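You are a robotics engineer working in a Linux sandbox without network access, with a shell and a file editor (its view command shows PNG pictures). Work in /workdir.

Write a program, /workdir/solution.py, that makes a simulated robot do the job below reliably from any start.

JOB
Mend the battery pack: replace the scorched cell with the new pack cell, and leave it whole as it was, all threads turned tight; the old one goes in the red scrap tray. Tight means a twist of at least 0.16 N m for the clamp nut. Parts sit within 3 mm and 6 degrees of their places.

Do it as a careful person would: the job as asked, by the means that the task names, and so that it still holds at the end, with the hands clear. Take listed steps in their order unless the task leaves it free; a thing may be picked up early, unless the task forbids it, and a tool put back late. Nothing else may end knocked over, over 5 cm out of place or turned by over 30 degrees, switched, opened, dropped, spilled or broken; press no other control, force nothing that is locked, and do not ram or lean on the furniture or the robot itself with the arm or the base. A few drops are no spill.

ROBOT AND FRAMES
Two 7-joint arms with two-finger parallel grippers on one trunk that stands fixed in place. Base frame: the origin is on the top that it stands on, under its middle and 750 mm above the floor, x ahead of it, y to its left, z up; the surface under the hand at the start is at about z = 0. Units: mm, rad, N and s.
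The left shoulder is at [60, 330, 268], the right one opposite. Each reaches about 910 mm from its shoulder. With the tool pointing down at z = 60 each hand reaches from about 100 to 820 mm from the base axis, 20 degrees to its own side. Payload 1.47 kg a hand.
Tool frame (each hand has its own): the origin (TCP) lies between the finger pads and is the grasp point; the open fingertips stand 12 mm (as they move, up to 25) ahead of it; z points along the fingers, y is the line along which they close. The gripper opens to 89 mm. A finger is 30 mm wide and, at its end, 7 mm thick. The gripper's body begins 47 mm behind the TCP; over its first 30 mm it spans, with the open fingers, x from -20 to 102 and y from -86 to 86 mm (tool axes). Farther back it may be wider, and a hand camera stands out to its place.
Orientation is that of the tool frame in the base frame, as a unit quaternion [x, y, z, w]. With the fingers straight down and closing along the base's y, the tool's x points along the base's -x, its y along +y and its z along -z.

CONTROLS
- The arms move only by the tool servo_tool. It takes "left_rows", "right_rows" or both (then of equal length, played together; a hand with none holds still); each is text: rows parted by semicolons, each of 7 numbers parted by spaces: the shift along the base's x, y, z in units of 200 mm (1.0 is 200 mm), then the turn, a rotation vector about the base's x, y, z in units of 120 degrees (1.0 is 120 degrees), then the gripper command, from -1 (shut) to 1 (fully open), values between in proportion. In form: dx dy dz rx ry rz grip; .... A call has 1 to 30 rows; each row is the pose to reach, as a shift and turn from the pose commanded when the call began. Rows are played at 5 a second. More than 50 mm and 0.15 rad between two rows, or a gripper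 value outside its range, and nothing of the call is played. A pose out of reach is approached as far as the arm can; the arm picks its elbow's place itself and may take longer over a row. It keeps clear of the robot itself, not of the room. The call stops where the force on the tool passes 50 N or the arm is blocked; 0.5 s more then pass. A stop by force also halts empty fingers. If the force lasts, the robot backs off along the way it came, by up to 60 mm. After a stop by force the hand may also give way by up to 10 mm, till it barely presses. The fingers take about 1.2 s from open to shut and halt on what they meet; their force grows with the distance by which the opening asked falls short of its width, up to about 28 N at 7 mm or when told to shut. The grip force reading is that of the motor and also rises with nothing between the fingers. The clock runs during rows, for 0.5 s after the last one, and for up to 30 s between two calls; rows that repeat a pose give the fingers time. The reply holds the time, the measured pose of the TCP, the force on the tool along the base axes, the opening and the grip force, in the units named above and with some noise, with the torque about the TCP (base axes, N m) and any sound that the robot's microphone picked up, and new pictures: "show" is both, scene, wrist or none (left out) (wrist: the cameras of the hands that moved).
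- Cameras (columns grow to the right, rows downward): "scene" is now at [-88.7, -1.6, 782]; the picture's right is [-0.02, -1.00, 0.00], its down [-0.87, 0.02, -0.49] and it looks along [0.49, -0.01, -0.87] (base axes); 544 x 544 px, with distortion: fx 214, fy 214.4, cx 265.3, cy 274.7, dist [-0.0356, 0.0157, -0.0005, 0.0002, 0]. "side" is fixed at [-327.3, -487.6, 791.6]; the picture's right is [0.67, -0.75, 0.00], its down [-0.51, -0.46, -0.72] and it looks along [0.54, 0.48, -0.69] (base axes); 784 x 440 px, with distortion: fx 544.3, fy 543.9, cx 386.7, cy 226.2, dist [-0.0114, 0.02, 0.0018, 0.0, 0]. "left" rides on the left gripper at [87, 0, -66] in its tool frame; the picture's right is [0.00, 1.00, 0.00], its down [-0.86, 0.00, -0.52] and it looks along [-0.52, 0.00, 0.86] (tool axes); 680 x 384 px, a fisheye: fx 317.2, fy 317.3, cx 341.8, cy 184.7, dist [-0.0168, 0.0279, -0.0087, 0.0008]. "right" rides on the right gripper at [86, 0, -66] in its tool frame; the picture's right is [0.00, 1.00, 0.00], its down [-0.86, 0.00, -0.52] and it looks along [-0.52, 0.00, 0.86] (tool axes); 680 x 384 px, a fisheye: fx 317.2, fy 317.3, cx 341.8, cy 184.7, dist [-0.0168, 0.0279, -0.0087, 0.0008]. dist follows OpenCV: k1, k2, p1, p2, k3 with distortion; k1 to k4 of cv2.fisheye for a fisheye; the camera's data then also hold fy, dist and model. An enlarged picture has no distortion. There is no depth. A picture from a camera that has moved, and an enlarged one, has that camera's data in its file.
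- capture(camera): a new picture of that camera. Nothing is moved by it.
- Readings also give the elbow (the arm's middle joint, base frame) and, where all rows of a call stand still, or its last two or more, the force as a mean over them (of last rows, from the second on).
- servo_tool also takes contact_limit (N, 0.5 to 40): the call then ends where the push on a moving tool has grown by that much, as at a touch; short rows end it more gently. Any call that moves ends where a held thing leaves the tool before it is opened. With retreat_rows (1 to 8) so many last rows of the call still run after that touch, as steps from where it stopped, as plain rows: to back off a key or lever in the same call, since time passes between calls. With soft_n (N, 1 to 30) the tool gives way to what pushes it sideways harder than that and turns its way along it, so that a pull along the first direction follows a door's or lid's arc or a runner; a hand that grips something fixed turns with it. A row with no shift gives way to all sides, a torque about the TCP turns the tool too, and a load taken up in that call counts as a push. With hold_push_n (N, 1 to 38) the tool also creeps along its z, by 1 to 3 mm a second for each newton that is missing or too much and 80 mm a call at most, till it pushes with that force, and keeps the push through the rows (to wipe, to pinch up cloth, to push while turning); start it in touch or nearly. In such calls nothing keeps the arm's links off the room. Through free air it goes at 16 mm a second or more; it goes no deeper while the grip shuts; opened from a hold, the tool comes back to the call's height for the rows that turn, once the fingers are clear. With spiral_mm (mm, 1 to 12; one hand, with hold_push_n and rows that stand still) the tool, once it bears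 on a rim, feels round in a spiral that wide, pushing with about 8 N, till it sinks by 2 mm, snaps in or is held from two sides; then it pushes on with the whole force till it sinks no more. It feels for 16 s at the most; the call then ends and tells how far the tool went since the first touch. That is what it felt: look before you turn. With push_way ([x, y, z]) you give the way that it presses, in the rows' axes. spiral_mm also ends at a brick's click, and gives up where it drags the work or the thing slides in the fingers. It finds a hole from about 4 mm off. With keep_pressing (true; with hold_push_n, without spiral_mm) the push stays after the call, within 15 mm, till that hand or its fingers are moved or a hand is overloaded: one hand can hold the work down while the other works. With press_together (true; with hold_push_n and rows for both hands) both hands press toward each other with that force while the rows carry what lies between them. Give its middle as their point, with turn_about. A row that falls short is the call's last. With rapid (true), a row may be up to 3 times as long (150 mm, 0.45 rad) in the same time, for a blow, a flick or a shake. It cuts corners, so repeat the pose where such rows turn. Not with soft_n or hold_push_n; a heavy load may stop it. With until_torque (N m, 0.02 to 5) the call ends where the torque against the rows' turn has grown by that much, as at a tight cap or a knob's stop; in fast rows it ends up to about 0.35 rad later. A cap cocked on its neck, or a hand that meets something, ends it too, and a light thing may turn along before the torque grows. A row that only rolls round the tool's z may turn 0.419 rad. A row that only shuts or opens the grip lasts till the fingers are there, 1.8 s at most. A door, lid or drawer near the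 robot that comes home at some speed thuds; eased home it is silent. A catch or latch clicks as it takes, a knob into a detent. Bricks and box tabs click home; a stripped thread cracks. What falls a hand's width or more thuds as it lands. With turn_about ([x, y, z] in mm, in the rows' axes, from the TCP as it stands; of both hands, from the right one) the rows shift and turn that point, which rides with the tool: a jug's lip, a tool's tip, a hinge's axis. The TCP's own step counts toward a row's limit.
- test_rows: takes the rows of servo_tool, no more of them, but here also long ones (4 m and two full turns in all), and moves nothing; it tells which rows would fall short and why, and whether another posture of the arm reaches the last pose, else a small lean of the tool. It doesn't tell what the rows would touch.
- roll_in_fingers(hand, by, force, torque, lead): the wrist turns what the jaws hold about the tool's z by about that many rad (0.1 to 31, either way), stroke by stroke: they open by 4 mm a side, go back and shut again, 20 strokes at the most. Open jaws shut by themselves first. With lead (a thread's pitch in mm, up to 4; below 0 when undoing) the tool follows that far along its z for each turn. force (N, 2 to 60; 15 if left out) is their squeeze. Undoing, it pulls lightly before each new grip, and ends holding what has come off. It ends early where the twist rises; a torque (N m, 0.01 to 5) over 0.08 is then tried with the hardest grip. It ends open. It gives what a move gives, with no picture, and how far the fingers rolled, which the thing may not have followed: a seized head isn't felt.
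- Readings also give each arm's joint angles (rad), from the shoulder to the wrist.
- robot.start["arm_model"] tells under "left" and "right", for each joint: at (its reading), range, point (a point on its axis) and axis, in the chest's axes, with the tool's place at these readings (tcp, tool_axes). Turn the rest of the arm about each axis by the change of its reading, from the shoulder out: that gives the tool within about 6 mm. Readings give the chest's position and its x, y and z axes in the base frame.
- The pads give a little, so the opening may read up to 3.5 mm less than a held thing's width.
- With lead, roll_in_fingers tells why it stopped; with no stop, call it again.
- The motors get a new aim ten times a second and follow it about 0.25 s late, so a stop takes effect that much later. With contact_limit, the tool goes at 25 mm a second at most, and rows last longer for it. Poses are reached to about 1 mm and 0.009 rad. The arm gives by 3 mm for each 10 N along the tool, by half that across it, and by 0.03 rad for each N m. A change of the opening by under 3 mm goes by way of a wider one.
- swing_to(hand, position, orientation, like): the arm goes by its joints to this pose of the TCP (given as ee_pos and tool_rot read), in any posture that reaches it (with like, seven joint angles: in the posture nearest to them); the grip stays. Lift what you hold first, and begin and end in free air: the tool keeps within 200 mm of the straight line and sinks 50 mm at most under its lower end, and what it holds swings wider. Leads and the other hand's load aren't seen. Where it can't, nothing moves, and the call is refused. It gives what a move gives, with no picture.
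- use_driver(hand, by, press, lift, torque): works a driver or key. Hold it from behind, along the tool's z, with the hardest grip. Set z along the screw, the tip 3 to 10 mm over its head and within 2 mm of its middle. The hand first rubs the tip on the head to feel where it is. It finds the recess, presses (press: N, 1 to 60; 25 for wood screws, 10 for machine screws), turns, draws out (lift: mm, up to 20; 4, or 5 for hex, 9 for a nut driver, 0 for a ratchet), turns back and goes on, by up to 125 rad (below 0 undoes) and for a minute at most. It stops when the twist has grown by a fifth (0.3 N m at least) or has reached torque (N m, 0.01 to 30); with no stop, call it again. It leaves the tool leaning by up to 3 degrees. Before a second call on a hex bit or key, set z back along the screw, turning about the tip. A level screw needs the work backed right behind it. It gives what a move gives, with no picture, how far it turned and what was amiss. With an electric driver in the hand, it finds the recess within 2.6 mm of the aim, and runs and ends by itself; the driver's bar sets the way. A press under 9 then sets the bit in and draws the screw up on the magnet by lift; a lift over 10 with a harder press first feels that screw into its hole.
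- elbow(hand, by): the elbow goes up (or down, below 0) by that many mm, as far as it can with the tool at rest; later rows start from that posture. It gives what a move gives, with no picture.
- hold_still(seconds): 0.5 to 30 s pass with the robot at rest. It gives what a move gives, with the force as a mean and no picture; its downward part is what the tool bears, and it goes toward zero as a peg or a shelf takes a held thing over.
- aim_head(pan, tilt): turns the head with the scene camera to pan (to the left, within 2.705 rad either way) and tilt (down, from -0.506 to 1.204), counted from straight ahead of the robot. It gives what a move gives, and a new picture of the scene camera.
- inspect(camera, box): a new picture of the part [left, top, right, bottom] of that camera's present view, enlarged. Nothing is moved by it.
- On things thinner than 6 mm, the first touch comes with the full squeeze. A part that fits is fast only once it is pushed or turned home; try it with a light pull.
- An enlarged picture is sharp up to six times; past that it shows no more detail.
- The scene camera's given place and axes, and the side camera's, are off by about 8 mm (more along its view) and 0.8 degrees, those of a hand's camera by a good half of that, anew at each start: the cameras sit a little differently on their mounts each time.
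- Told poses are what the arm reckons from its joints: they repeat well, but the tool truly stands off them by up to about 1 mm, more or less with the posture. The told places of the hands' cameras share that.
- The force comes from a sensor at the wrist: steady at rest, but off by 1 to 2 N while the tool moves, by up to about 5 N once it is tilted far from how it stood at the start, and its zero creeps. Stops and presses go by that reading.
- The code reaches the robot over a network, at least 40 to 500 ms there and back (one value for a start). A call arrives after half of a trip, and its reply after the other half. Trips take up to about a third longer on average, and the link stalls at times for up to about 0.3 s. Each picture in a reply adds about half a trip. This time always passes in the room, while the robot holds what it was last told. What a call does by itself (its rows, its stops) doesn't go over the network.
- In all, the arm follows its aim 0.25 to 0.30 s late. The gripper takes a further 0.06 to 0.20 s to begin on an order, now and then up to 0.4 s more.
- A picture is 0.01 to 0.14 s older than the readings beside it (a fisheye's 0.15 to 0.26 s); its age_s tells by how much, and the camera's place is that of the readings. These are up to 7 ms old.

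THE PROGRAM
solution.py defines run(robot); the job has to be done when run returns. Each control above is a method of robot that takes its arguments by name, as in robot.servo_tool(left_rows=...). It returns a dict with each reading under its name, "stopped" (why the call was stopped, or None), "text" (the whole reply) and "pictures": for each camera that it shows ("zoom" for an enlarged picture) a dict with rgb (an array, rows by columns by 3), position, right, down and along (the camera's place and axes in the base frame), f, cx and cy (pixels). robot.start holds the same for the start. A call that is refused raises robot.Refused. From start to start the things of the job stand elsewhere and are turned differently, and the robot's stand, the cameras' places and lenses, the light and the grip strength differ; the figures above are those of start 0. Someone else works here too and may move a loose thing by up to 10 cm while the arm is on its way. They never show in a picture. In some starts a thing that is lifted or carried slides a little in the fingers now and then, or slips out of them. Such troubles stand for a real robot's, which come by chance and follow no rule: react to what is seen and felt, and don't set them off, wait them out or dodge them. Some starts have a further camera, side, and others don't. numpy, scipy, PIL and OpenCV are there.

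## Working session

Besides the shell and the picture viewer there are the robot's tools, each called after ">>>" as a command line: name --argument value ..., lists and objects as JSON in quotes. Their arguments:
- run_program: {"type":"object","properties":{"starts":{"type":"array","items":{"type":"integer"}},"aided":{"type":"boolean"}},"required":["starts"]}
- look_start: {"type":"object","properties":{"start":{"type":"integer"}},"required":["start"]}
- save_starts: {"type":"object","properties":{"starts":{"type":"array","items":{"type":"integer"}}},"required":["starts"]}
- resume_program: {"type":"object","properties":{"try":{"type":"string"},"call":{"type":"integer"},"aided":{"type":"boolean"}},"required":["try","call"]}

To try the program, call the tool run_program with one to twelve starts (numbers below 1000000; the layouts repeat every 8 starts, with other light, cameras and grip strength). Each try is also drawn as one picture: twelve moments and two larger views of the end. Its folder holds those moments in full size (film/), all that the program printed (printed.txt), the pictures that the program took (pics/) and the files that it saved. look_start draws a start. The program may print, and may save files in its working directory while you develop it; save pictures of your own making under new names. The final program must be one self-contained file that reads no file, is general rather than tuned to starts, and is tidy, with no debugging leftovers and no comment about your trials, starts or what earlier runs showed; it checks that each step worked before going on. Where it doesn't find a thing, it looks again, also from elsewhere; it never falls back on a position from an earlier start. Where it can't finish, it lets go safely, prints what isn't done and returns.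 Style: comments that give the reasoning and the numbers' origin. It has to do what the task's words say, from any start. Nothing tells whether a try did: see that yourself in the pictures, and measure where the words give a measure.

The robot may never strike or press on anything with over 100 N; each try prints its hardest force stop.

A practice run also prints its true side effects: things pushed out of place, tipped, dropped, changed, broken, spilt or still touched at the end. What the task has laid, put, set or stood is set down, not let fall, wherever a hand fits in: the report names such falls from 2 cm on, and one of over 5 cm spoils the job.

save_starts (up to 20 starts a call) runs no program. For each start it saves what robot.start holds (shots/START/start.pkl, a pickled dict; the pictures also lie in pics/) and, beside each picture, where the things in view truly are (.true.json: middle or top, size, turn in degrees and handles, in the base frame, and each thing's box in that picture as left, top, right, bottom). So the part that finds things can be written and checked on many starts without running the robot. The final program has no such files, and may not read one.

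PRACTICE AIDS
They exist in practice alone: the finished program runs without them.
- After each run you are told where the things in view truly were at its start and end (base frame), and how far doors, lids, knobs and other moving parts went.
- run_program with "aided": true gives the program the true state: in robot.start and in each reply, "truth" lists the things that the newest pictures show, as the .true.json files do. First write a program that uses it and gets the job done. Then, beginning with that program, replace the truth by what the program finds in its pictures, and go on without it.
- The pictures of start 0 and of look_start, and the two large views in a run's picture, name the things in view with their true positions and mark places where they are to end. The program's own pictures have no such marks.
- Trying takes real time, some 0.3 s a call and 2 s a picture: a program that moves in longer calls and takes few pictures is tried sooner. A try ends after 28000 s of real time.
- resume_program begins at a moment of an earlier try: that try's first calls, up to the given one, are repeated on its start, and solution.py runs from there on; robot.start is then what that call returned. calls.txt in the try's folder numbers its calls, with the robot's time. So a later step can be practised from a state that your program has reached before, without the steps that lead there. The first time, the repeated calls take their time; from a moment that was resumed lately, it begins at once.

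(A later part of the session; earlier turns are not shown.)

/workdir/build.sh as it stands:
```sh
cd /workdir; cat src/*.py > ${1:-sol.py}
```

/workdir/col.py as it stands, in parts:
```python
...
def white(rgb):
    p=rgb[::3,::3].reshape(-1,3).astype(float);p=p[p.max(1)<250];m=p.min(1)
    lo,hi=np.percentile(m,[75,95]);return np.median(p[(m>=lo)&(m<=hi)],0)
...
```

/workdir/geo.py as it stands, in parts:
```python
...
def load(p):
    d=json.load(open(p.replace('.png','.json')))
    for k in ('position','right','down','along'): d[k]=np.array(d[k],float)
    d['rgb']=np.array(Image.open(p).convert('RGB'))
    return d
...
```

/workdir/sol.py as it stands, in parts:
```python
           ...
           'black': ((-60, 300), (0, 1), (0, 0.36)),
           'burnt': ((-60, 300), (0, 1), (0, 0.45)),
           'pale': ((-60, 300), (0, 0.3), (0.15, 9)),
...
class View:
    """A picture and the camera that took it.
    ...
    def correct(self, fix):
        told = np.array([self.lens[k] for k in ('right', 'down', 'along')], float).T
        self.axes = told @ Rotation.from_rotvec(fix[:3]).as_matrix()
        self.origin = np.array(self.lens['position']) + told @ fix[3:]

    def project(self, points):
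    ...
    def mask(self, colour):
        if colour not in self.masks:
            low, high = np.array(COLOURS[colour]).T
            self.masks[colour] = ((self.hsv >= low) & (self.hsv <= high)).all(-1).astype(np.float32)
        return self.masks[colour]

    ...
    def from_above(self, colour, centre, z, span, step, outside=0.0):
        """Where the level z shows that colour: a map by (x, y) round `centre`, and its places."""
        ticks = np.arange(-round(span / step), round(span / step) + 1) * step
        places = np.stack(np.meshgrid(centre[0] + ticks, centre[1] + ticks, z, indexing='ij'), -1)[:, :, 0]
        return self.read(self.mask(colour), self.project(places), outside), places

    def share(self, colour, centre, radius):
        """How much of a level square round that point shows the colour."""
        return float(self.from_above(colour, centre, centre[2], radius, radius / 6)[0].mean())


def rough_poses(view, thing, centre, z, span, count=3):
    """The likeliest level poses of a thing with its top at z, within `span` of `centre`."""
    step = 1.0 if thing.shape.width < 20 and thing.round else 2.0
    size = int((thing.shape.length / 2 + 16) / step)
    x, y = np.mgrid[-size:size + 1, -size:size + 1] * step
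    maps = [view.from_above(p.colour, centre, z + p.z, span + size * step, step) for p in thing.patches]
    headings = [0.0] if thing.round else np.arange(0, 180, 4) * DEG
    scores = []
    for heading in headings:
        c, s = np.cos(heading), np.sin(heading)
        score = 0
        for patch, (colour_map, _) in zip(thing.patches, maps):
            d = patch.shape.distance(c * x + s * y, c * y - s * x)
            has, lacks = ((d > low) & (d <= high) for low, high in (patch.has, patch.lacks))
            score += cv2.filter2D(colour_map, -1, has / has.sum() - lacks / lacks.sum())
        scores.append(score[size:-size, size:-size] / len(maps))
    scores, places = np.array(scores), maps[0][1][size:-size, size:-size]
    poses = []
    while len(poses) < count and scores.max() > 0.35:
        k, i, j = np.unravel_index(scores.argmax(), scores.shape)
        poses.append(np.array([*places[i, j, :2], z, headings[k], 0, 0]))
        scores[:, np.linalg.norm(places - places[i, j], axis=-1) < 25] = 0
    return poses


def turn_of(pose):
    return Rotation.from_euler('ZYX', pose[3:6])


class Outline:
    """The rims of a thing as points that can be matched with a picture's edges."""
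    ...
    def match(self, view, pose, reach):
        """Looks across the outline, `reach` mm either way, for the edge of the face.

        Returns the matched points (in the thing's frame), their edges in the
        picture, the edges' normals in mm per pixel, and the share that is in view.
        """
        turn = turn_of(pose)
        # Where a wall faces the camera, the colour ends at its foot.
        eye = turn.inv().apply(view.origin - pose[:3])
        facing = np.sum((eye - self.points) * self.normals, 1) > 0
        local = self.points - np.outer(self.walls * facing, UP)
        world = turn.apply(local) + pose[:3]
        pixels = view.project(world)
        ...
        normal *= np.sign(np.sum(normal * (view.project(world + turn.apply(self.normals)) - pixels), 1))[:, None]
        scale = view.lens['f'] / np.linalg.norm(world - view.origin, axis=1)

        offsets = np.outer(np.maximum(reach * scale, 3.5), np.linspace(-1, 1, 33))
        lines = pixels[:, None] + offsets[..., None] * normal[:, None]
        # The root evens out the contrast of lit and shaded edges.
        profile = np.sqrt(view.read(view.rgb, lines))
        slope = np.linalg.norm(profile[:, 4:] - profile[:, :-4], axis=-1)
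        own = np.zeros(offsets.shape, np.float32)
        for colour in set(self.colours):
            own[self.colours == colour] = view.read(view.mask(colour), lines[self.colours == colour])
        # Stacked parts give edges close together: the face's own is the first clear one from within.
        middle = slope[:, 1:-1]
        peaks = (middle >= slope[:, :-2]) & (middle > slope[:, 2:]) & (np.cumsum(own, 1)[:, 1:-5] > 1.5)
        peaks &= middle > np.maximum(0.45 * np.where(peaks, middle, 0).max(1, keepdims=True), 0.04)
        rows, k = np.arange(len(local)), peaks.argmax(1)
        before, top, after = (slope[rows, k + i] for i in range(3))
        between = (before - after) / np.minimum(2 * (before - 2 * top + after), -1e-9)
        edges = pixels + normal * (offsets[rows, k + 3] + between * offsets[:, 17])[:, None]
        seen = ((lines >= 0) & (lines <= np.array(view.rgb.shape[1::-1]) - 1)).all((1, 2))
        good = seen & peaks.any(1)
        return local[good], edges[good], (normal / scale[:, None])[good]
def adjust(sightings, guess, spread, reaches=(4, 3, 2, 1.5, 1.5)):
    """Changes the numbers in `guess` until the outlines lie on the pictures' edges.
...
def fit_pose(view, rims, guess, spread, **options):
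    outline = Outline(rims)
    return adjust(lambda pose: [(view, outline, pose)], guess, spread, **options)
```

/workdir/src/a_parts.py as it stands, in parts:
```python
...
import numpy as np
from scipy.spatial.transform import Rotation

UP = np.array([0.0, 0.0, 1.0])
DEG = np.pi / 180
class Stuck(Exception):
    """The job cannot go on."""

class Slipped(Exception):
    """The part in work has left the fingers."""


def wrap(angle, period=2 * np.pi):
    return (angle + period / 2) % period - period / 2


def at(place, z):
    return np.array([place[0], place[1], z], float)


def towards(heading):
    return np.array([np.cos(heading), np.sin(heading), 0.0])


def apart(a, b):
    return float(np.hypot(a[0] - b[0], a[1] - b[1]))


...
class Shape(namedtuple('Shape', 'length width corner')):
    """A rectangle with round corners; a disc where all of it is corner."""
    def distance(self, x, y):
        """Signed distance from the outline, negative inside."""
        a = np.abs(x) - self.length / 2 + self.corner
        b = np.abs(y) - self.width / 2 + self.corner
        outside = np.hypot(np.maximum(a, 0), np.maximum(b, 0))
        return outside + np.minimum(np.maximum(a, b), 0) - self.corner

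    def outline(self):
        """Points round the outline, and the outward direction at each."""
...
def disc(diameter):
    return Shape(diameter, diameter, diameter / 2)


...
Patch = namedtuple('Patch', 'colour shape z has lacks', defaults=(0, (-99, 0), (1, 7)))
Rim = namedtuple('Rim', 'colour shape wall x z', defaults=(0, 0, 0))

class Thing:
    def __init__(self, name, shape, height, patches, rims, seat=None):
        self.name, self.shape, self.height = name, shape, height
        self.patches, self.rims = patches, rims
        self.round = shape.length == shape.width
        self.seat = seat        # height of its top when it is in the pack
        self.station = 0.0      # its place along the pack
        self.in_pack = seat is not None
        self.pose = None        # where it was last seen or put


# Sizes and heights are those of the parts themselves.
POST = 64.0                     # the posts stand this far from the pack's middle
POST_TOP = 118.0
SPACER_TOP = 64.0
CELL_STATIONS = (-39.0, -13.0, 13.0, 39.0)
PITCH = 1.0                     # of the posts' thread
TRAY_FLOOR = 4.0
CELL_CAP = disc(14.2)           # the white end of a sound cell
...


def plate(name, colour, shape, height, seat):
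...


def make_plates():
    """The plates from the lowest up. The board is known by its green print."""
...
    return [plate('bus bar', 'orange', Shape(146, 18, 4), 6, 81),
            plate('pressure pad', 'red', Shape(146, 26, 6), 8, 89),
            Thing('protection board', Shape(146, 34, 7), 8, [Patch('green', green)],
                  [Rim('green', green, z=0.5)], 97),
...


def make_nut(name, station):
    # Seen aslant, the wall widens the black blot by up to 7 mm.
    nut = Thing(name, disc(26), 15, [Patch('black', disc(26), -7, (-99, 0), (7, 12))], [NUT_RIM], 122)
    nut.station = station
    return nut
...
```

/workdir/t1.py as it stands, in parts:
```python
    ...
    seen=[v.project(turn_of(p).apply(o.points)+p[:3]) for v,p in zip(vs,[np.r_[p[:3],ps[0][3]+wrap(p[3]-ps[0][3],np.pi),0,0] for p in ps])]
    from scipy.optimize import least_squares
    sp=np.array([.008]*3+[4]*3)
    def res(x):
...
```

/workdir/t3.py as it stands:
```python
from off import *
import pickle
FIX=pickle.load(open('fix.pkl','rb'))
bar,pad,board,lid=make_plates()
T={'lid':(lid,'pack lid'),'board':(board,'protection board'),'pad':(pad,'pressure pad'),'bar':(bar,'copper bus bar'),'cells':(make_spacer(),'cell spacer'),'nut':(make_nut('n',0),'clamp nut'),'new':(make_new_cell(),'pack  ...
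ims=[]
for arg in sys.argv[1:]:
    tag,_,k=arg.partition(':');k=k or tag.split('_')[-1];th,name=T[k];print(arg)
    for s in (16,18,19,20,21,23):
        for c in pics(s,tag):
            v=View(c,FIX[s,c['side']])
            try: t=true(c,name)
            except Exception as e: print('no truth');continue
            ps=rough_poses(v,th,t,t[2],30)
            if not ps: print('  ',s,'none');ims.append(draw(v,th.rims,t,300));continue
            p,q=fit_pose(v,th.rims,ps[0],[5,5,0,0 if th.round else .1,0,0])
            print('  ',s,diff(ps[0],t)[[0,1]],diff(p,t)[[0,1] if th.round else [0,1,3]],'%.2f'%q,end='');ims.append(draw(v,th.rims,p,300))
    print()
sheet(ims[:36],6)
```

```bash
cd /workdir && python3 - <<'E'
p='src/a_parts.py';s=open(p).read()
s=s[:s.index("class Thing:")]+'''class Thing:
    def __init__(self, name, shape, height, patches=(), rims=(), seat=None, station=0.0):
        self.name, self.shape, self.height = name, shape, height
        self.patches, self.rims = patches, rims
        self.round = shape.length == shape.width
        self.seat = seat                # height of its top when it is in the pack
        self.station = station          # its place along the pack
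        self.in_pack = seat is not None
        self.pose = None                # where it was last seen or put


# Sizes and heights are measured on the parts themselves.
POST = 64.0                             # from the pack's middle to a post
POST_TOP = 118.0
SPACER_TOP = 64.0
CELL_STATIONS = (-39.0, -13.0, 13.0, 39.0)
PITCH = 1.0                             # of the posts' thread
TRAY_FLOOR = 4.0
CELL_CAP = disc(14.2)                   # the white end of a sound cell, 1.3 mm under its pole
NUT_RIM = Rim('black', disc(25.6), 8.5, z=-0.5)


def plate(name, colour, shape, height, seat):
    return Thing(name, shape, height, [Patch(colour, shape)], [Rim(colour, shape, 6)], seat)


def make_plates():
    """The plates from the lowest up. The board is known by its green print."""
    green = Shape(100.5, 28.2, 0.5)
    return [plate('bus bar', 'orange', Shape(146, 18, 4), 6, 81),
            plate('pressure pad', 'red', Shape(146, 26, 6), 8, 89),
            Thing('protection board', Shape(146, 34, 7), 8, [Patch('green', green)],
                  [Rim('green', green, z=0.5)], 97),
            plate('lid', 'blue', Shape(150, 40, 6), 10, 107)]


def make_nut(name, station):
    # Seen aslant, the wall widens the black blot by up to 5 mm.
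    patch = Patch('black', disc(26), -5, (-99, 0), (5, 10))
    return Thing(name, disc(26), 15, [patch], [NUT_RIM], 122, station)


def make_new_cell():
    patches = [Patch('orange', CELL_CAP, -1, (0, 2), (-99, -1)),
               Patch('orange', disc(18), -58, (-99, -2), (3, 9))]
    rims = [Rim('pale', CELL_CAP, z=-1.3), Rim('orange', disc(18), 63, z=-1.3)]
    cell = Thing('new cell', disc(18), 65, patches, rims, 75)
    cell.in_pack = False
    return cell


def make_scorched_cell():
    patches = [Patch('burnt', disc(18), z, (-99, -1), (2, 8)) for z in (-2, -60)]
    return Thing('scorched cell', disc(18), 65, patches, [Rim('burnt', disc(18), 62, z=-2)], 75)


def make_spacer():
    shape = Shape(146, 34, 6)
    patches = [Patch('bright', shape, 0, (-6, 0)), Patch('orange', Shape(96, 18, 9), 6)]
    rims = [Rim('pale', shape, 8)] + [Rim('pale', CELL_CAP, 0, x, 9.7) for x in CELL_STATIONS]
    return Thing('spacer', shape, 8, patches, rims, SPACER_TOP)


def make_frame():
    """The rest of the pack, which only has to be kept clear of."""
    return [Thing('base', Shape(170, 90, 8), 20, seat=20),
            Thing('cells', Shape(96, 18, 9), 65, seat=75),
            *(Thing('post', disc(6), 110, seat=POST_TOP, station=x) for x in (-POST, POST))]


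def make_tray():
    shape = Shape(130, 76, 8)
    return Thing('red tray', shape, 26, [Patch('red', shape, -8)], [Rim('red', shape, 24)])


def make_drawing():
    """The lid as the leaflet shows it from above; it tells where the leaflet stands."""
    shape = Shape(104, 28, 4)
    return Thing('leaflet', shape, 43, [Patch('blue', shape), Patch('black', shape, 0, (3, 10), (-99, -3))])


'''
s=s.replace('''class Slipped(Exception):
    """The part in work has left the fingers."""
''','''class Slipped(Exception):
    """The part in work has left the fingers."""


class Misfit(Exception):
    """A step has not worked, but may with a new look and a new grip."""
''')
open(p,'w').write(s)
p='src/b_sight.py';s=open(p).read()
s=s.replace('''        own = np.zeros(offsets.shape, np.float32)
        for colour in set(self.colours):
            own[self.colours == colour] = view.read(view.mask(colour), lines[self.colours == colour])
''','''        within = lines - (np.maximum(scale, 2.5)[:, None] * normal)[:, None]
        own = np.zeros(offsets.shape, np.float32)
        for colour in set(self.colours):
            own[self.colours == colour] = view.read(view.mask(colour), within[self.colours == colour])
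''').replace("(np.cumsum(own, 1)[:, 1:-5] > 1.5)","(own[:, 3:-3] > 0.3)")
s=s.replace('''picture, the edges' normals in mm per pixel, and the share that is in view.''','''picture, and the edges' normals in mm per pixel.''')
s=s.replace("'burnt': ((-60, 300), (0, 1), (0, 0.45))","'burnt': ((13, 300), (0, 1), (0, 0.45))").replace("scores.max() > 0.35","scores.max() > 0.3")
s+='''

def best_fit(view, rims, guesses, spread):
    """The pose that fits best from any of the guesses, and how well it fits."""
    return max((fit_pose(view, rims, guess, spread) for guess in guesses), key=lambda fit: fit[1])


'''
open(p,'w').write(s)
E
cat > src/c_arm.py <<'E'
# -------------------------------------------------------------------- moving

FINGERTIP = 25.0                        # nearly shut fingers end this far ahead of the TCP
FINGER_HALF = 15.0                      # half a finger's width
ROLL_RANGE = 168 * DEG                  # of the wrist, either way from the arm's bearing


class Stance(namedtuple('Stance', 'x y z heading lean opening')):
    """A pose of the hand, and the gap between its fingers.

    `heading` is where the camera stands out to. A `lean` below 0 tilts the wrist
    that way too, about the line along which the fingers close.
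    """

    @property
    def point(self):
        return np.array(self[:3])

    def raised(self, by):
        return self._replace(z=self.z + by)


def attitude(stances):
    heading, lean = np.asarray(stances).T[3:5]
    return Rotation.from_euler('ZXY', np.transpose([heading, np.full_like(lean, np.pi), lean]))


# How a thing sits in the fingers: its place in the tool frame, its heading less
# the hand's, and the lean of the hand at which it is level.
Hold = namedtuple('Hold', 'offset twist lean')


class Arm:
    def __init__(self, robot, side):
        self.robot, self.side = robot, side
        self.shoulder = np.array([60.0, 330.0 if side == 'left' else -330.0, 268.0])
        # Straight ahead of the shoulder and higher than all that stands on the table.
        self.rest = Stance(330.0, self.shoulder[1], 400.0, 0.0, 0.0, 60.0)
        self.fix = np.zeros(6)          # see View
        self.load = self.hold = None
        self.read(robot.start, 0.0)
        self.aim, self.aim_turn = self.stance, self.turn
        self.idle_force = 0.0

    def read(self, reply, heading):
        def reading(name):
            return reply.get(f'{self.side}_{name}')

        self.turn = Rotation.from_quat(reading('tool_rot'))
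        x, y, z = self.turn.as_matrix().T
        heading += wrap(np.arctan2(y[0], -y[1]) - heading)
        self.stance = Stance(*reading('ee_pos'), heading, np.arctan2(x[2], -z[2]), reading('gripper_width'))
        self.force = (reading('mean force') or reading('force'))[2]
        self.twist = reading('torque')[2]

    def bearing(self, place):
        return np.arctan2(place[1] - self.shoulder[1], place[0] - self.shoulder[0])

    def easiest(self, heading, place, period=2 * np.pi):
        """Of the headings that do the same, the one with the least roll of the wrist."""
        return self.bearing(place) + wrap(heading - self.bearing(place), period)

    def lift_to_reach(self, stances):
        """How much higher each stance has to be for the arm to take it.

        By the arm's model the wrist lies 247 mm behind the TCP and 76 mm off the
        tool's axis. The elbow lets it come 160 to 580 mm from the shoulder.
        """
        axis = attitude(stances).apply(UP)
        flange = stances[:, :3] - 247 * axis - self.shoulder
        outward = flange * [1, 1, 0]
        outward -= axis * np.sum(outward * axis, 1, keepdims=True)
        wrist = flange - 76 * outward / np.linalg.norm(outward, axis=1, keepdims=True)
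        spare = 160 ** 2 - wrist[:, 0] ** 2 - wrist[:, 1] ** 2
        lift = np.where(spare > 0, np.sqrt(np.abs(spare)) - wrist[:, 2], -np.inf)
        overwound = np.abs(stances[:, 3] - self.bearing(stances.T)) > ROLL_RANGE
        return np.where(overwound | (np.linalg.norm(wrist, axis=1) > 580), 9999, lift)

    def body(self, stances):
        """Points on the underside of the hand and its load, for each stance."""
        gap = max(stances[:, 5].max(), self.load.shape.width if self.load else 0) / 2
        # From the fingertips back: x from and to, y from and to (both ways), z.
        boxes = [(-15, 15, gap, gap + 9, FINGERTIP), (-15, 15, gap, gap + 13, 8), (-15, 15, gap, gap + 24, -21),
                 (-25, 25, 0, 52 + 0.8 * gap, -42), (73, 109, 0, 22, -67), (-55, 55, 0, 55, -85)]
        points = np.array([(x, side * y, z) for x0, x1, y0, y1, z in boxes for x in np.linspace(x0, x1, 3)
                           for y in np.linspace(y0, y1, 3) for side in (-1, 1)])
        if self.load:
            foot = self.load.shape.outline()[0][::3] - self.load.height * UP
            level = attitude(Stance(0, 0, 0, -self.hold.twist, self.hold.lean, 0))
            points = np.vstack([points, self.hold.offset + level.inv().apply(foot)])
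        return stances[:, None, :3] + points @ attitude(stances).inv().as_matrix()

    def unwind(self):
        """Brings the arm to rest in a posture with the elbow up and the wrist mid-range."""
        self.move(self.aim._replace(z=max(self.aim.z, self.rest.z)), strict=False)
        self.read(self.robot.swing_to(hand=self.side, position=list(self.rest[:3]),
                                      orientation=attitude(self.rest).as_quat().tolist(),
                                      like=[0, -0.8, 0, 2.3, 0, 1.5, 0]), 0.0)
        self.aim, self.aim_turn = self.stance._replace(opening=self.aim.opening), self.turn

    def move(self, *ways, step=35, pause=0, strict=True, **options):
        """Goes straight from stance to stance. Tells whether a limit in `options` ended it."""
        rows, last = [], np.array(self.aim)
        for way in map(np.array, ways):
            shift, turn = np.linalg.norm((way - last)[:3]), np.hypot(*(way - last)[3:5])
            # A row may turn by 0.15 rad, or by 0.419 if it only rolls the hand.
            rolls = bool(rows) and shift < 1 and way[4] == last[4] == 0
            count = int(max(shift / step, turn / (0.4 if rolls else 0.13))) + 1
            rows += [Stance(*row[:5], way[5]) for row in np.linspace(last, way, count + 1)[1:]]
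            last = way
        rows += rows[-1:] * pause
        for first in range(0, len(rows), 30):
            stopped, miss = self.play(rows[first:first + 30], options)
            if stopped and options:
                return True
            if stopped or (miss > 8 and strict):
                raise Misfit(f'the {self.side} arm did not get where it was sent')
        return False

    def play(self, rows, options):
        def numbers(row):
            turn = (attitude(row) * self.aim_turn.inv()).as_rotvec()
            if abs(turn[2] - (row.heading - self.aim.heading)) > np.pi:
                turn *= 1 - 2 * np.pi / np.linalg.norm(turn)
            return [*(row.point - self.aim.point) / 200, *turn / (120 * DEG), np.clip(row.opening / 44.5 - 1, -1, 1)]

        text = ';'.join(' '.join(f'{value:.5f}' for value in numbers(row)) for row in rows)
        reply = self.robot.servo_tool(**{f'{self.side}_rows': text}, **options)
        end = rows[-1]
        self.read(reply, (rows[0].heading + end.heading) / 2 if reply['stopped'] else end.heading)
        # A turn counts by what it does to the end of a plate.
        miss = max(np.linalg.norm(self.stance.point - end.point), 75 * (self.turn * attitude(end).inv()).magnitude())
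        self.aim, self.aim_turn = end, attitude(end)
        if reply['stopped'] or miss > 2.5:
            self.forget_aim()
        if self.load and self.stance.opening < self.load.shape.width - 6:
            self.load.pose, lost, self.load = self.load_pose(), self.load, None
            raise Slipped(f'the {lost.name} slipped out of the fingers')
        return reply['stopped'], miss

    def forget_aim(self):
        """Rows count from the robot's aim; after a stop that is where the hand stands."""
        self.aim, self.aim_turn = self.stance._replace(opening=self.aim.opening), self.turn

    def settle(self, stance):
        """Takes a stance in free air as exactly as the arm can, and notes the force's zero."""
        self.move(stance, pause=2)
        if np.linalg.norm(self.stance.point - stance.point) > 0.6:
            self.forget_aim()
            self.move(stance, pause=2)
        self.idle_force = self.force

    def feel(self, stance, force=3, step=3):
        """Goes slowly towards a stance; tells whether the hand met something."""
        return self.move(stance, step=step, contact_limit=force)

    def set_opening(self, opening):
        self.move(self.aim._replace(opening=opening))

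    def grasp(self, thing):
        self.set_opening(0)
        # The pads give by up to 3.5 mm.
        if not -4 < self.stance.opening - thing.shape.width < 3:
            raise Misfit(f'the fingers did not close on the {thing.name}')
        self.load, thing.in_pack = thing, False
        self.note_hold(thing.pose)

    def release(self):
        thing, self.load.pose, self.load = self.load, self.load_pose(), None
        self.set_opening(thing.shape.width + 8)

    def note_hold(self, pose):
        twist = 0.0 if self.load.round else wrap(pose[3] - self.stance.heading, np.pi)
        self.hold = Hold(self.turn.inv().apply(pose[:3] - self.stance.point), twist, self.aim.lean + pose[4])

    def load_pose(self):
        return np.array([*self.stance.point + self.turn.apply(self.hold.offset),
                         self.stance.heading + self.hold.twist, self.hold.lean - self.aim.lean, 0])

    def stance_for(self, pose):
        """The stance that brings the load, level, to this pose."""
        stance = Stance(0, 0, 0, self.easiest(pose[3] - self.hold.twist, pose), self.hold.lean, 0)
        return Stance(*pose[:3] - attitude(stance).apply(self.hold.offset), *stance[3:])

    def look(self):
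        return View(self.robot.capture(camera=self.side)['pictures'][self.side], self.fix)

    def zoom(self, view, thing, pose):
        """An enlarged view of the thing, if it is small in the wide one."""
        ring = 1.1 * thing.shape.outline()[0] + 12 * thing.shape.outline()[1]
        pixels = view.project(turn_of(pose).apply(np.vstack([ring, ring - thing.height * UP])) + pose[:3])
        size = max(np.ptp(pixels, axis=0).max(), 120)
        if size > 250:
            return view
        corner = np.clip((pixels.min(0) + pixels.max(0) - size) / 2, 0, np.array(view.rgb.shape[1::-1]) - size)
        reply = self.robot.inspect(camera=self.side, box=[int(v) for v in (*corner, *corner + size)])
        return View(reply['pictures']['zoom'], self.fix, view.white)


E
cat > src/d_room.py <<'E'
# ------------------------------------------------------------- keeping clear

CLUTTER = 120.0                         # height allowed for things that the program does not know


class Room:
    """What stands on the table, as a height over each place."""

    def __init__(self, arms, things):
        self.things = things
        # The robot's own parts as (shape, pose): the camera mast's foot, bracket
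        # and pole, and the arms' columns.
        self.blocks = [(disc(104), (0, 0, 70, 0)), (Shape(130, 54, 5), (8, 0, 110, 0)), (disc(40), (-25, 0, 800, 0)),
                       *((disc(126), (*arm.shoulder[:2], 340, 0)) for arm in arms)]
        self.drawing = None             # place of the drawing on the leaflet
        self.surveys = {}               # a wide view of the table from each arm

    def height(self, points, margin, ignore=None):
        x, y = points[..., 0], points[..., 1]
        # The leaflet faces the robot. It is 420 wide and 193 deep, and its face
        # rises by 2 in 1 to 265. Its foot's middle is 22 nearer than the drawing
        # and 103 to the left of it.
        depth, aside = x - (self.drawing[0] - 22) + margin, y - (self.drawing[1] + 103)
        height = np.clip(2 * depth, 0, 265) * ((np.abs(aside) < 210 + margin) & (depth < 193 + 2 * margin))
        known = [(t.shape, t.pose) for t in self.things if t.pose is not None and t is not ignore]
        for shape, pose in self.blocks + known:
            (c, s, _), u, v = towards(pose[3]), x - pose[0], y - pose[1]
            height = np.maximum(height, pose[2] * (shape.distance(c * u + s * v, c * v - s * u) < margin))
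        return height

    def bare(self, points):
        """Whether the table under these points was empty in the survey of their side."""
        def seen(view):
            pixels = view.project(points * [1, 1, 0]).reshape(-1, points.shape[-2], 2)
            return view.read(view.mask('table'), pixels).reshape(points.shape[:-1]) > 0.5

        return np.where(points[..., 1] > 0, seen(self.surveys['left']), seen(self.surveys['right']))

    def lift(self, arm, stances, margin, ignore=None):
        """How much higher each stance has to be, to be in reach and clear of all that is known."""
        stances = np.array(stances, float).reshape(-1, 6)
        body = arm.body(stances)
        overlap = self.height(body, margin, ignore or arm.load) - body[..., 2]
        return np.maximum(overlap.max(1), arm.lift_to_reach(stances))

    def risk(self, arm, stances):
        """How deep the camera, which stands out farthest, dips into where unknown things may be."""
        stances = np.array(stances, float)
        housing = np.array([(x, y, -67) for x in (75, 100, 125) for y in (-36, -18, 0, 18, 36)])
        points = stances[:, None, :3] + housing @ attitude(stances).inv().as_matrix()
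        return (np.maximum(CLUTTER + 10 - points[..., 2], 0) * ~self.bare(points)).mean(1)

    def route(self, arm, goal):
        """The stances of a low way to the goal, straight or with one bend."""
        start, end = np.array(arm.aim), np.array(goal)
        middle, far = (start + end) / 2, apart(start, end) > 40
        bends = [middle]
        if far:
            bends += [np.r_[middle[:2] + (dx, dy), middle[2:]]
                      for dx in range(-120, 121, 30) for dy in range(-120, 121, 60)]
        options = []
        for bend in bends:
            way = np.vstack([np.linspace(start, bend, 10), np.linspace(bend, end, 10)])
            way[:, 2] = 0
            z = self.lift(arm, way, 12 if far else 3).max() + 8
            if far:
                z = max(z, CLUTTER + 8 - arm.body(way)[..., 2].min())
            z = max(z, min(start[2], end[2]))
            options.append((z + 0.1 * (apart(start, bend) + apart(bend, end)), z, bend))
        _, z, bend = min(options, key=lambda option: option[0])
        if z > 450:
            raise Misfit(f'there is no way for the {arm.side} hand')
        return [Stance(*s[:2], max(s[2], z), *s[3:]) for s in (start, bend, end)] + [goal]

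    def parking_place(self, arm):
        """A pose for the load on empty table, where the upright hand can take it again."""
        thing, shape = arm.load, arm.load.shape
        places = [arm.shoulder + (dx, dy, 0) for dx in range(150, 460, 12) for dy in range(-300, 301, 12)]
        places.sort(key=lambda place: apart(place, arm.shoulder))
        for margin in (28, 20, 14):
            u, v = np.meshgrid(np.linspace(-1, 1, 15) * (shape.length / 2 + 12),
                               np.linspace(-1, 1, 7) * (shape.width / 2 + margin))
            for place in places:
                for heading in np.sign(arm.shoulder[1]) * np.array([-90, 0]) * DEG:
                    pose = np.array([*place[:2], thing.height, heading, 0, 0])
                    ground = pose[:3] + np.outer(u, towards(heading)) + np.outer(v, towards(heading + np.pi / 2))
                    if not self.bare(ground).all() or self.height(ground, 5, thing).any():
                        continue
                    upright = Stance(*place[:2], FINGERTIP + 1, heading, 0, shape.width + 16)
                    if self.lift(arm, [upright, arm.stance_for(pose).raised(8)], margin - 12).max() <= 0:
                        return pose
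        raise Stuck(f'there is no free place for the {thing.name}')


E
cat > src/e_job.py <<'E'
# ------------------------------------------------------------------- the job

ATTEMPTS = 5
STROKE = 200 * DEG                      # as far as the wrist turns a nut without the camera nearing the mast
TIGHT = 0.25                            # N m: the 0.16 asked for, and the 0.08 by which the reading wavers


def grip_stance(thing, heading, lean, depth, play):
    """The stance in which the fingers' lowest corner reaches `depth` down the thing's sides."""
    drop = FINGERTIP * np.cos(lean) + FINGER_HALF * abs(np.sin(lean))
    corner = FINGER_HALF * np.cos(lean) - FINGERTIP * abs(np.sin(lean))
    # Leaning fingers hold near that corner, but 7 mm within their edge.
    place = thing.pose[:3] - np.sign(lean) * max(7 - corner, 0) * towards(heading)
    return Stance(*place + (drop - depth) * UP, heading, lean, thing.shape.width + play)


class Job:
    def __init__(self, robot):
        self.robot = robot
        self.arms = [Arm(robot, 'left'), Arm(robot, 'right')]
        self.arm = self.arms[0]         # one arm works at a time, the other is at rest
        self.spacer, self.plates, self.tray = make_spacer(), make_plates(), make_tray()
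        self.nuts = [make_nut('left nut', POST), make_nut('right nut', -POST)]
        self.old_cell, self.new_cell = make_scorched_cell(), make_new_cell()
        self.room = Room(self.arms, [*make_frame(), self.spacer, *self.plates, *self.nuts,
                                     self.old_cell, self.new_cell, self.tray])
        self.tight_top = {}             # the height of each nut as it was found, by touch

    def steps(self):
        """All there is to do, in its order, as (words, action, arguments)."""
        return [('finding the pack, the new cell and the red tray', self.get_ready),
                *((f'taking off the {t.name}', self.take_off, t) for t in self.nuts + self.plates[::-1]),
                ('finding the scorched cell', self.find_scorched_cell),
                ('putting the scorched cell in the red tray', self.scrap, self.old_cell),
                *((f'fitting the {t.name}', self.install, t) for t in [self.new_cell] + self.plates),
                *((f'screwing on the {t.name}', self.screw_on, t) for t in self.nuts[::-1]),
                ('tightening the nuts', self.tighten)]

    def persist(self, action, *arguments):
        """Does a step, and does it over where it has not worked."""
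        for attempt in range(ATTEMPTS):
            try:
                if attempt:
                    self.back_off()
                return action(*arguments)
            except (Slipped, Misfit) as trouble:
                print(f'{trouble}')
        raise Stuck(f'it did not work in {ATTEMPTS} attempts')

    def back_off(self):
        """Frees the hand: what it holds is parked, anything else is let go."""
        arm = self.arm
        if not arm.load:
            arm.set_opening(min(arm.stance.opening + 8, 60))
        arm.move(arm.aim.raised(60), step=8, strict=False)
        if arm.load:
            self.park()

    def travel(self, goal):
        self.arm.move(*self.room.route(self.arm, goal), pause=1)

    def use(self, arm):
        """Changes arms. Each reckons places a little differently, so it looks at the pack for itself."""
        if arm is not self.arm:
            self.travel(self.arm.rest)
            self.arm = arm
            self.see_pack()

    def nearest_arm(self, place):
        return min(self.arms, key=lambda arm: apart(arm.shoulder, place))

    # Finding things

    def get_ready(self):
        for arm in self.arms:
            arm.unwind()
        self.find_pack_and_leaflet()
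        for self.arm in self.arms:
            self.calibrate()
            # The hand's camera looks back at the fingers; leaning lets it see ahead.
            self.travel(self.arm.rest._replace(lean=20 * DEG, opening=88))
            self.room.surveys[self.arm.side] = view = self.arm.look()
            for thing in (self.tray, self.new_cell):
                if thing.pose is None:
                    self.sight(thing, view, self.arm.rest, 240)
            self.travel(self.arm.rest)
        for thing in (self.tray, self.new_cell):
            if thing.pose is None:
                self.locate(thing)

    def find_pack_and_leaflet(self):
        """By the head's camera, to within some 20 mm."""
        lid, drawing = self.plates[-1], make_drawing()
        for pan, tilt in ((0, 1.2), (0, 0.95), (0.5, 1.1), (-0.5, 1.1)):
            view = View(self.robot.aim_head(pan=pan, tilt=tilt)['pictures']['scene'])
            for pose in rough_poses(view, lid, (250, 0), lid.seat, 250):
                # The true lid has a nut on either end.
                ends = [at(pose[:3] + nut.station * towards(pose[3]), nut.seat - 3) for nut in self.nuts]
                blue = [at(pose[:3] + x * towards(pose[3]), lid.seat) for x in (-35, 0, 35)]
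                if min(view.share('blue', p, 8) for p in blue) < 0.6 or max(view.share('blue', p, 6) for p in ends) > 0.6:
                    continue
                for place in rough_poses(view, drawing, (250, 0), drawing.height, 250):
                    if apart(place, pose) > 90:
                        self.place_pack([*pose[:3], np.pi / 2 + wrap(pose[3] - np.pi / 2, np.pi)])
                        self.room.drawing = place[:2]
                        return
        raise Stuck('the pack and its leaflet are not to be seen')

    def calibrate(self):
        """Finds how the hand's camera sits on its mount, from five views of the closed pack.

        As told, it is some 5 mm and 0.5 degrees off; the holes allow 1 mm.
        """
        arm, lid = self.arm, self.plates[-1]
        rims, views, poses, before = self.rims_of(lid), [], [], lid.pose
        for shift, z, turn in ((0, 265, 0), (0, 195, 0), (45, 195, 80), (-45, 195, 80), (0, 195, 155)):
            heading = arm.easiest(lid.pose[3], lid.pose, np.pi)
            place = lid.pose[:3] + shift * towards(heading)
            self.travel(Stance(*at(place, z), heading - np.sign(heading) * turn * DEG, 0, 70))
            views.append(arm.look())
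            guesses = rough_poses(views[-1], lid, lid.pose, lid.seat, 110, 2) + [lid.pose]
            pose, quality = best_fit(views[-1], rims, guesses, (5, 5, 5, 0.1, 0, 0))
            if quality < 0.3:
                raise Misfit('the lid is not clearly seen')
            pose[3] = lid.pose[3] + wrap(pose[3] - lid.pose[3], np.pi)
            poses.append(pose)
            self.place_pack(pose)
        pose, arm.fix, quality = mounting(views, poses, Outline(rims), lid.seat)
        if quality < 0.35:
            arm.fix = np.zeros(6)
            raise Misfit('the views of the pack do not agree')
        self.place_pack(pose)
        # What the head's camera got wrong about the pack, it got wrong about the leaflet too.
        if apart(pose, before) < 35:
            self.room.drawing = self.room.drawing + (pose - before)[:2]

    def seat_of(self, thing):
        pack = self.spacer.pose
        return np.array([*at(pack[:3] + thing.station * towards(pack[3]), thing.seat), pack[3], 0, 0])

    def place_pack(self, pose):
        self.spacer.pose = np.array(pose)
        for thing in self.room.things:
            if thing.in_pack:
                thing.pose = self.seat_of(thing)

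    def top_layer(self):
        return [layer for layer in [self.spacer] + self.plates if layer.in_pack][-1]

    def rims_of(self, thing):
        """The nuts hide the ends of the lid, and stand in for them."""
        nuts = [nut for nut in self.nuts if nut.in_pack and thing is self.plates[-1]]
        return [*thing.rims, *(NUT_RIM._replace(x=nut.station, z=NUT_RIM.z + nut.height) for nut in nuts)]

    def see_pack(self):
        """Looks where the pack is now (it is loose), and that its top layer lies as it should."""
        layer = self.top_layer()
        view = self.locate(layer)
        self.place_pack(layer.pose)
        return view

    def levels(self, thing):
        """The heights at which the top of a thing can be, the likeliest first."""
        if thing.in_pack:
            return [thing.seat]
        return [thing.height, thing.height + TRAY_FLOOR]

    def sight(self, thing, view, centre, span):
        """Looks for a thing in a view, and notes its pose if it is there."""
        levels, rims, last = self.levels(thing), self.rims_of(thing), thing.pose
        turning = 0 if thing.round else 0.1
        guesses = rough_poses(view, thing, centre, levels[0], span)
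        for guess in sorted(guesses, key=lambda guess: apart(guess, centre)) + [last] * (last is not None):
            if not thing.in_pack and self.is_taken(guess, thing):
                continue
            if last is not None:
                guess[3] = last[3] + wrap(guess[3] - last[3], np.pi)
            close = self.arm.zoom(view, thing, guess)
            near = [last] if last is not None and apart(last, guess) < 25 else []
            pose, quality = best_fit(close, rims, [guess] + near, (5, 5, 5, turning, 0, 0))
            level = min(levels, key=lambda z: abs(z - pose[2]))
            if abs(level - pose[2]) < 6:
                # The line of sight is surer than the distance along it.
                pose[:3] += (pose[:3] - close.origin) * (level - pose[2]) / (pose[2] - close.origin[2])
                pose, quality = fit_pose(close, rims, pose, (5, 5, 0, turning, 0, 0), reaches=(2, 1.5))
            if quality > 0.35:
                thing.pose = pose
                return True
        return False

    def is_taken(self, pose, thing):
        """Whether what shows there is something else: a print on the leaflet, the robot, its twin."""
        return self.room.height(pose[None, :3], -3, thing)[0] > pose[2] - 3

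    def above(self, thing, height):
        arm, place = self.arm, thing.pose
        heading = arm.easiest(place[3], place, np.pi)
        stance = Stance(*place[:3] + height * UP, heading, 0, thing.shape.width + 30)
        return stance.raised(max(self.room.lift(arm, stance, 12)[0] + 8, 0))

    def lookouts(self, thing):
        """Brings the hand to one place after another from which the thing may show."""
        if thing.pose is not None:
            if not thing.in_pack:
                self.use(self.nearest_arm(thing.pose))
            for height, span in ((90, 110), (250, 220)):
                self.travel(self.above(thing, height))
                yield thing.pose, span

    def locate(self, thing):
        """Finds a thing, and returns a view of it from straight above."""
        for centre, span in self.lookouts(thing):
            for _ in range(3):
                view = self.arm.look()
                if not self.sight(thing, view, centre, span):
                    break
                stance, aim = self.above(thing, 90), self.arm.aim
                if np.linalg.norm(stance.point - aim.point) < 12 and abs(stance.heading - aim.heading) < 0.15:
                    return view
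                self.travel(stance)
                centre, span = thing.pose, 110
        raise Stuck(f'the {thing.name} is nowhere to be seen')

    def find_scorched_cell(self):
        """It is the one without a white cap."""
        view, cell = self.see_pack(), self.old_cell
        caps = []
        for cell.station in CELL_STATIONS:
            caps.append(view.paleness(self.seat_of(cell)[:3], 5))
        darkest, second = np.argsort(caps)[:2]
        if caps[darkest] > 0.6 * caps[second]:
            raise Misfit('no cell looks scorched')
        cell.station = self.new_cell.station = CELL_STATIONS[darkest]
        cell.pose = self.seat_of(cell)

    # Taking things up and putting them down

    def plan_grip(self, thing):
        """The arm and stance that take a loose thing with the least lean and the most room."""
        options = []
        for arm in self.arms:
            turns = np.arange(0, 360, 15) * DEG if thing.round else [0]
            grips = np.array([grip_stance(thing, arm.easiest(thing.pose[3] + turn, thing.pose), lean * DEG,
                                          min(thing.height - 1.3, 15), 14)
                              for turn in turns for lean in (0, -10, -20, -30, -40, 15, 30)])
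            cost = (1000 * np.maximum(self.room.lift(arm, grips, 3, thing), 0) + 5 * self.room.risk(arm, grips)
                    + 100 * np.abs(grips[:, 4]) + 5 * np.abs(grips[:, 3] - arm.aim.heading)
                    + 0.2 * apart(arm.shoulder, thing.pose))
            options.append((cost.min(), arm, Stance(*grips[cost.argmin()])))
        cost, arm, grip = min(options, key=lambda option: option[0])
        if cost > 2000:
            raise Stuck(f'no hand gets at the {thing.name}')
        return arm, grip

    def pick_up(self, thing):
        self.locate(thing)
        arm, grip = self.plan_grip(thing)
        self.use(arm)
        planned = thing.pose
        self.travel(grip.raised(35))
        if not self.sight(thing, arm.look(), planned, 60) or apart(thing.pose, planned) > 6:
            raise Misfit(f'the {thing.name} has been moved')
        turn = 0 if thing.round else thing.pose[3] - planned[3]
        self.take(thing, Stance(*grip.point + (thing.pose - planned)[:3], grip.heading + turn, *grip[4:]), 35)

    def reach_down(self, grip):
        self.travel(grip.raised(25))
        self.arm.settle(grip.raised(25))
        if self.arm.feel(grip, 4) and self.arm.stance.z > grip.z + 2:
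            raise Misfit('the fingers met something on their way down')

    def take(self, thing, grip, lift):
        self.reach_down(grip)
        self.arm.grasp(thing)
        self.arm.move(self.arm.aim.raised(lift), step=8, pause=1)

    def measure_hold(self):
        """Looks how the load sits in the fingers now."""
        arm, thing = self.arm, self.arm.load
        expected = arm.load_pose()
        view = arm.zoom(arm.look(), thing, expected)
        slides = [(0, 0)] + [(x, z) for x in (-6, 0, 6) for z in (0, 6) if x or z]
        guesses = [expected + [*arm.turn.apply([x, 0, z]), 0, 0, 0] for x, z in slides]
        spread = np.array([5, 5, 5, 0 if thing.round else 0.02, 0 if thing in self.nuts else 0.1, 0])
        pose, quality = best_fit(view, thing.rims, guesses, spread)
        # A tilt as small as the error of the fit is none.
        if abs(pose[4] - expected[4]) < 2 * DEG:
            pose[4], spread[4] = expected[4], 0
            pose, quality = fit_pose(view, thing.rims, pose, spread)
        if quality > 0.4:
            arm.note_hold(pose)
        return quality > 0.4

    def set_down(self, pose):
        arm, thing = self.arm, self.arm.load
        self.travel(arm.stance_for(pose).raised(35))
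        self.measure_hold()
        goal = arm.stance_for(pose)
        arm.move(goal.raised(25))
        if not arm.feel(goal.raised(-7), 2.5, step=2) or arm.stance.z > goal.z + 5:
            self.room.blocks.append((disc(30), pose))
            raise Misfit(f'the {thing.name} did not come to stand where it should')
        arm.release()
        arm.move(arm.aim.raised(30), step=10)

    def park(self):
        self.set_down(self.room.parking_place(self.arm))

    # Opening the pack

    def take_off(self, thing):
        if thing.in_pack:
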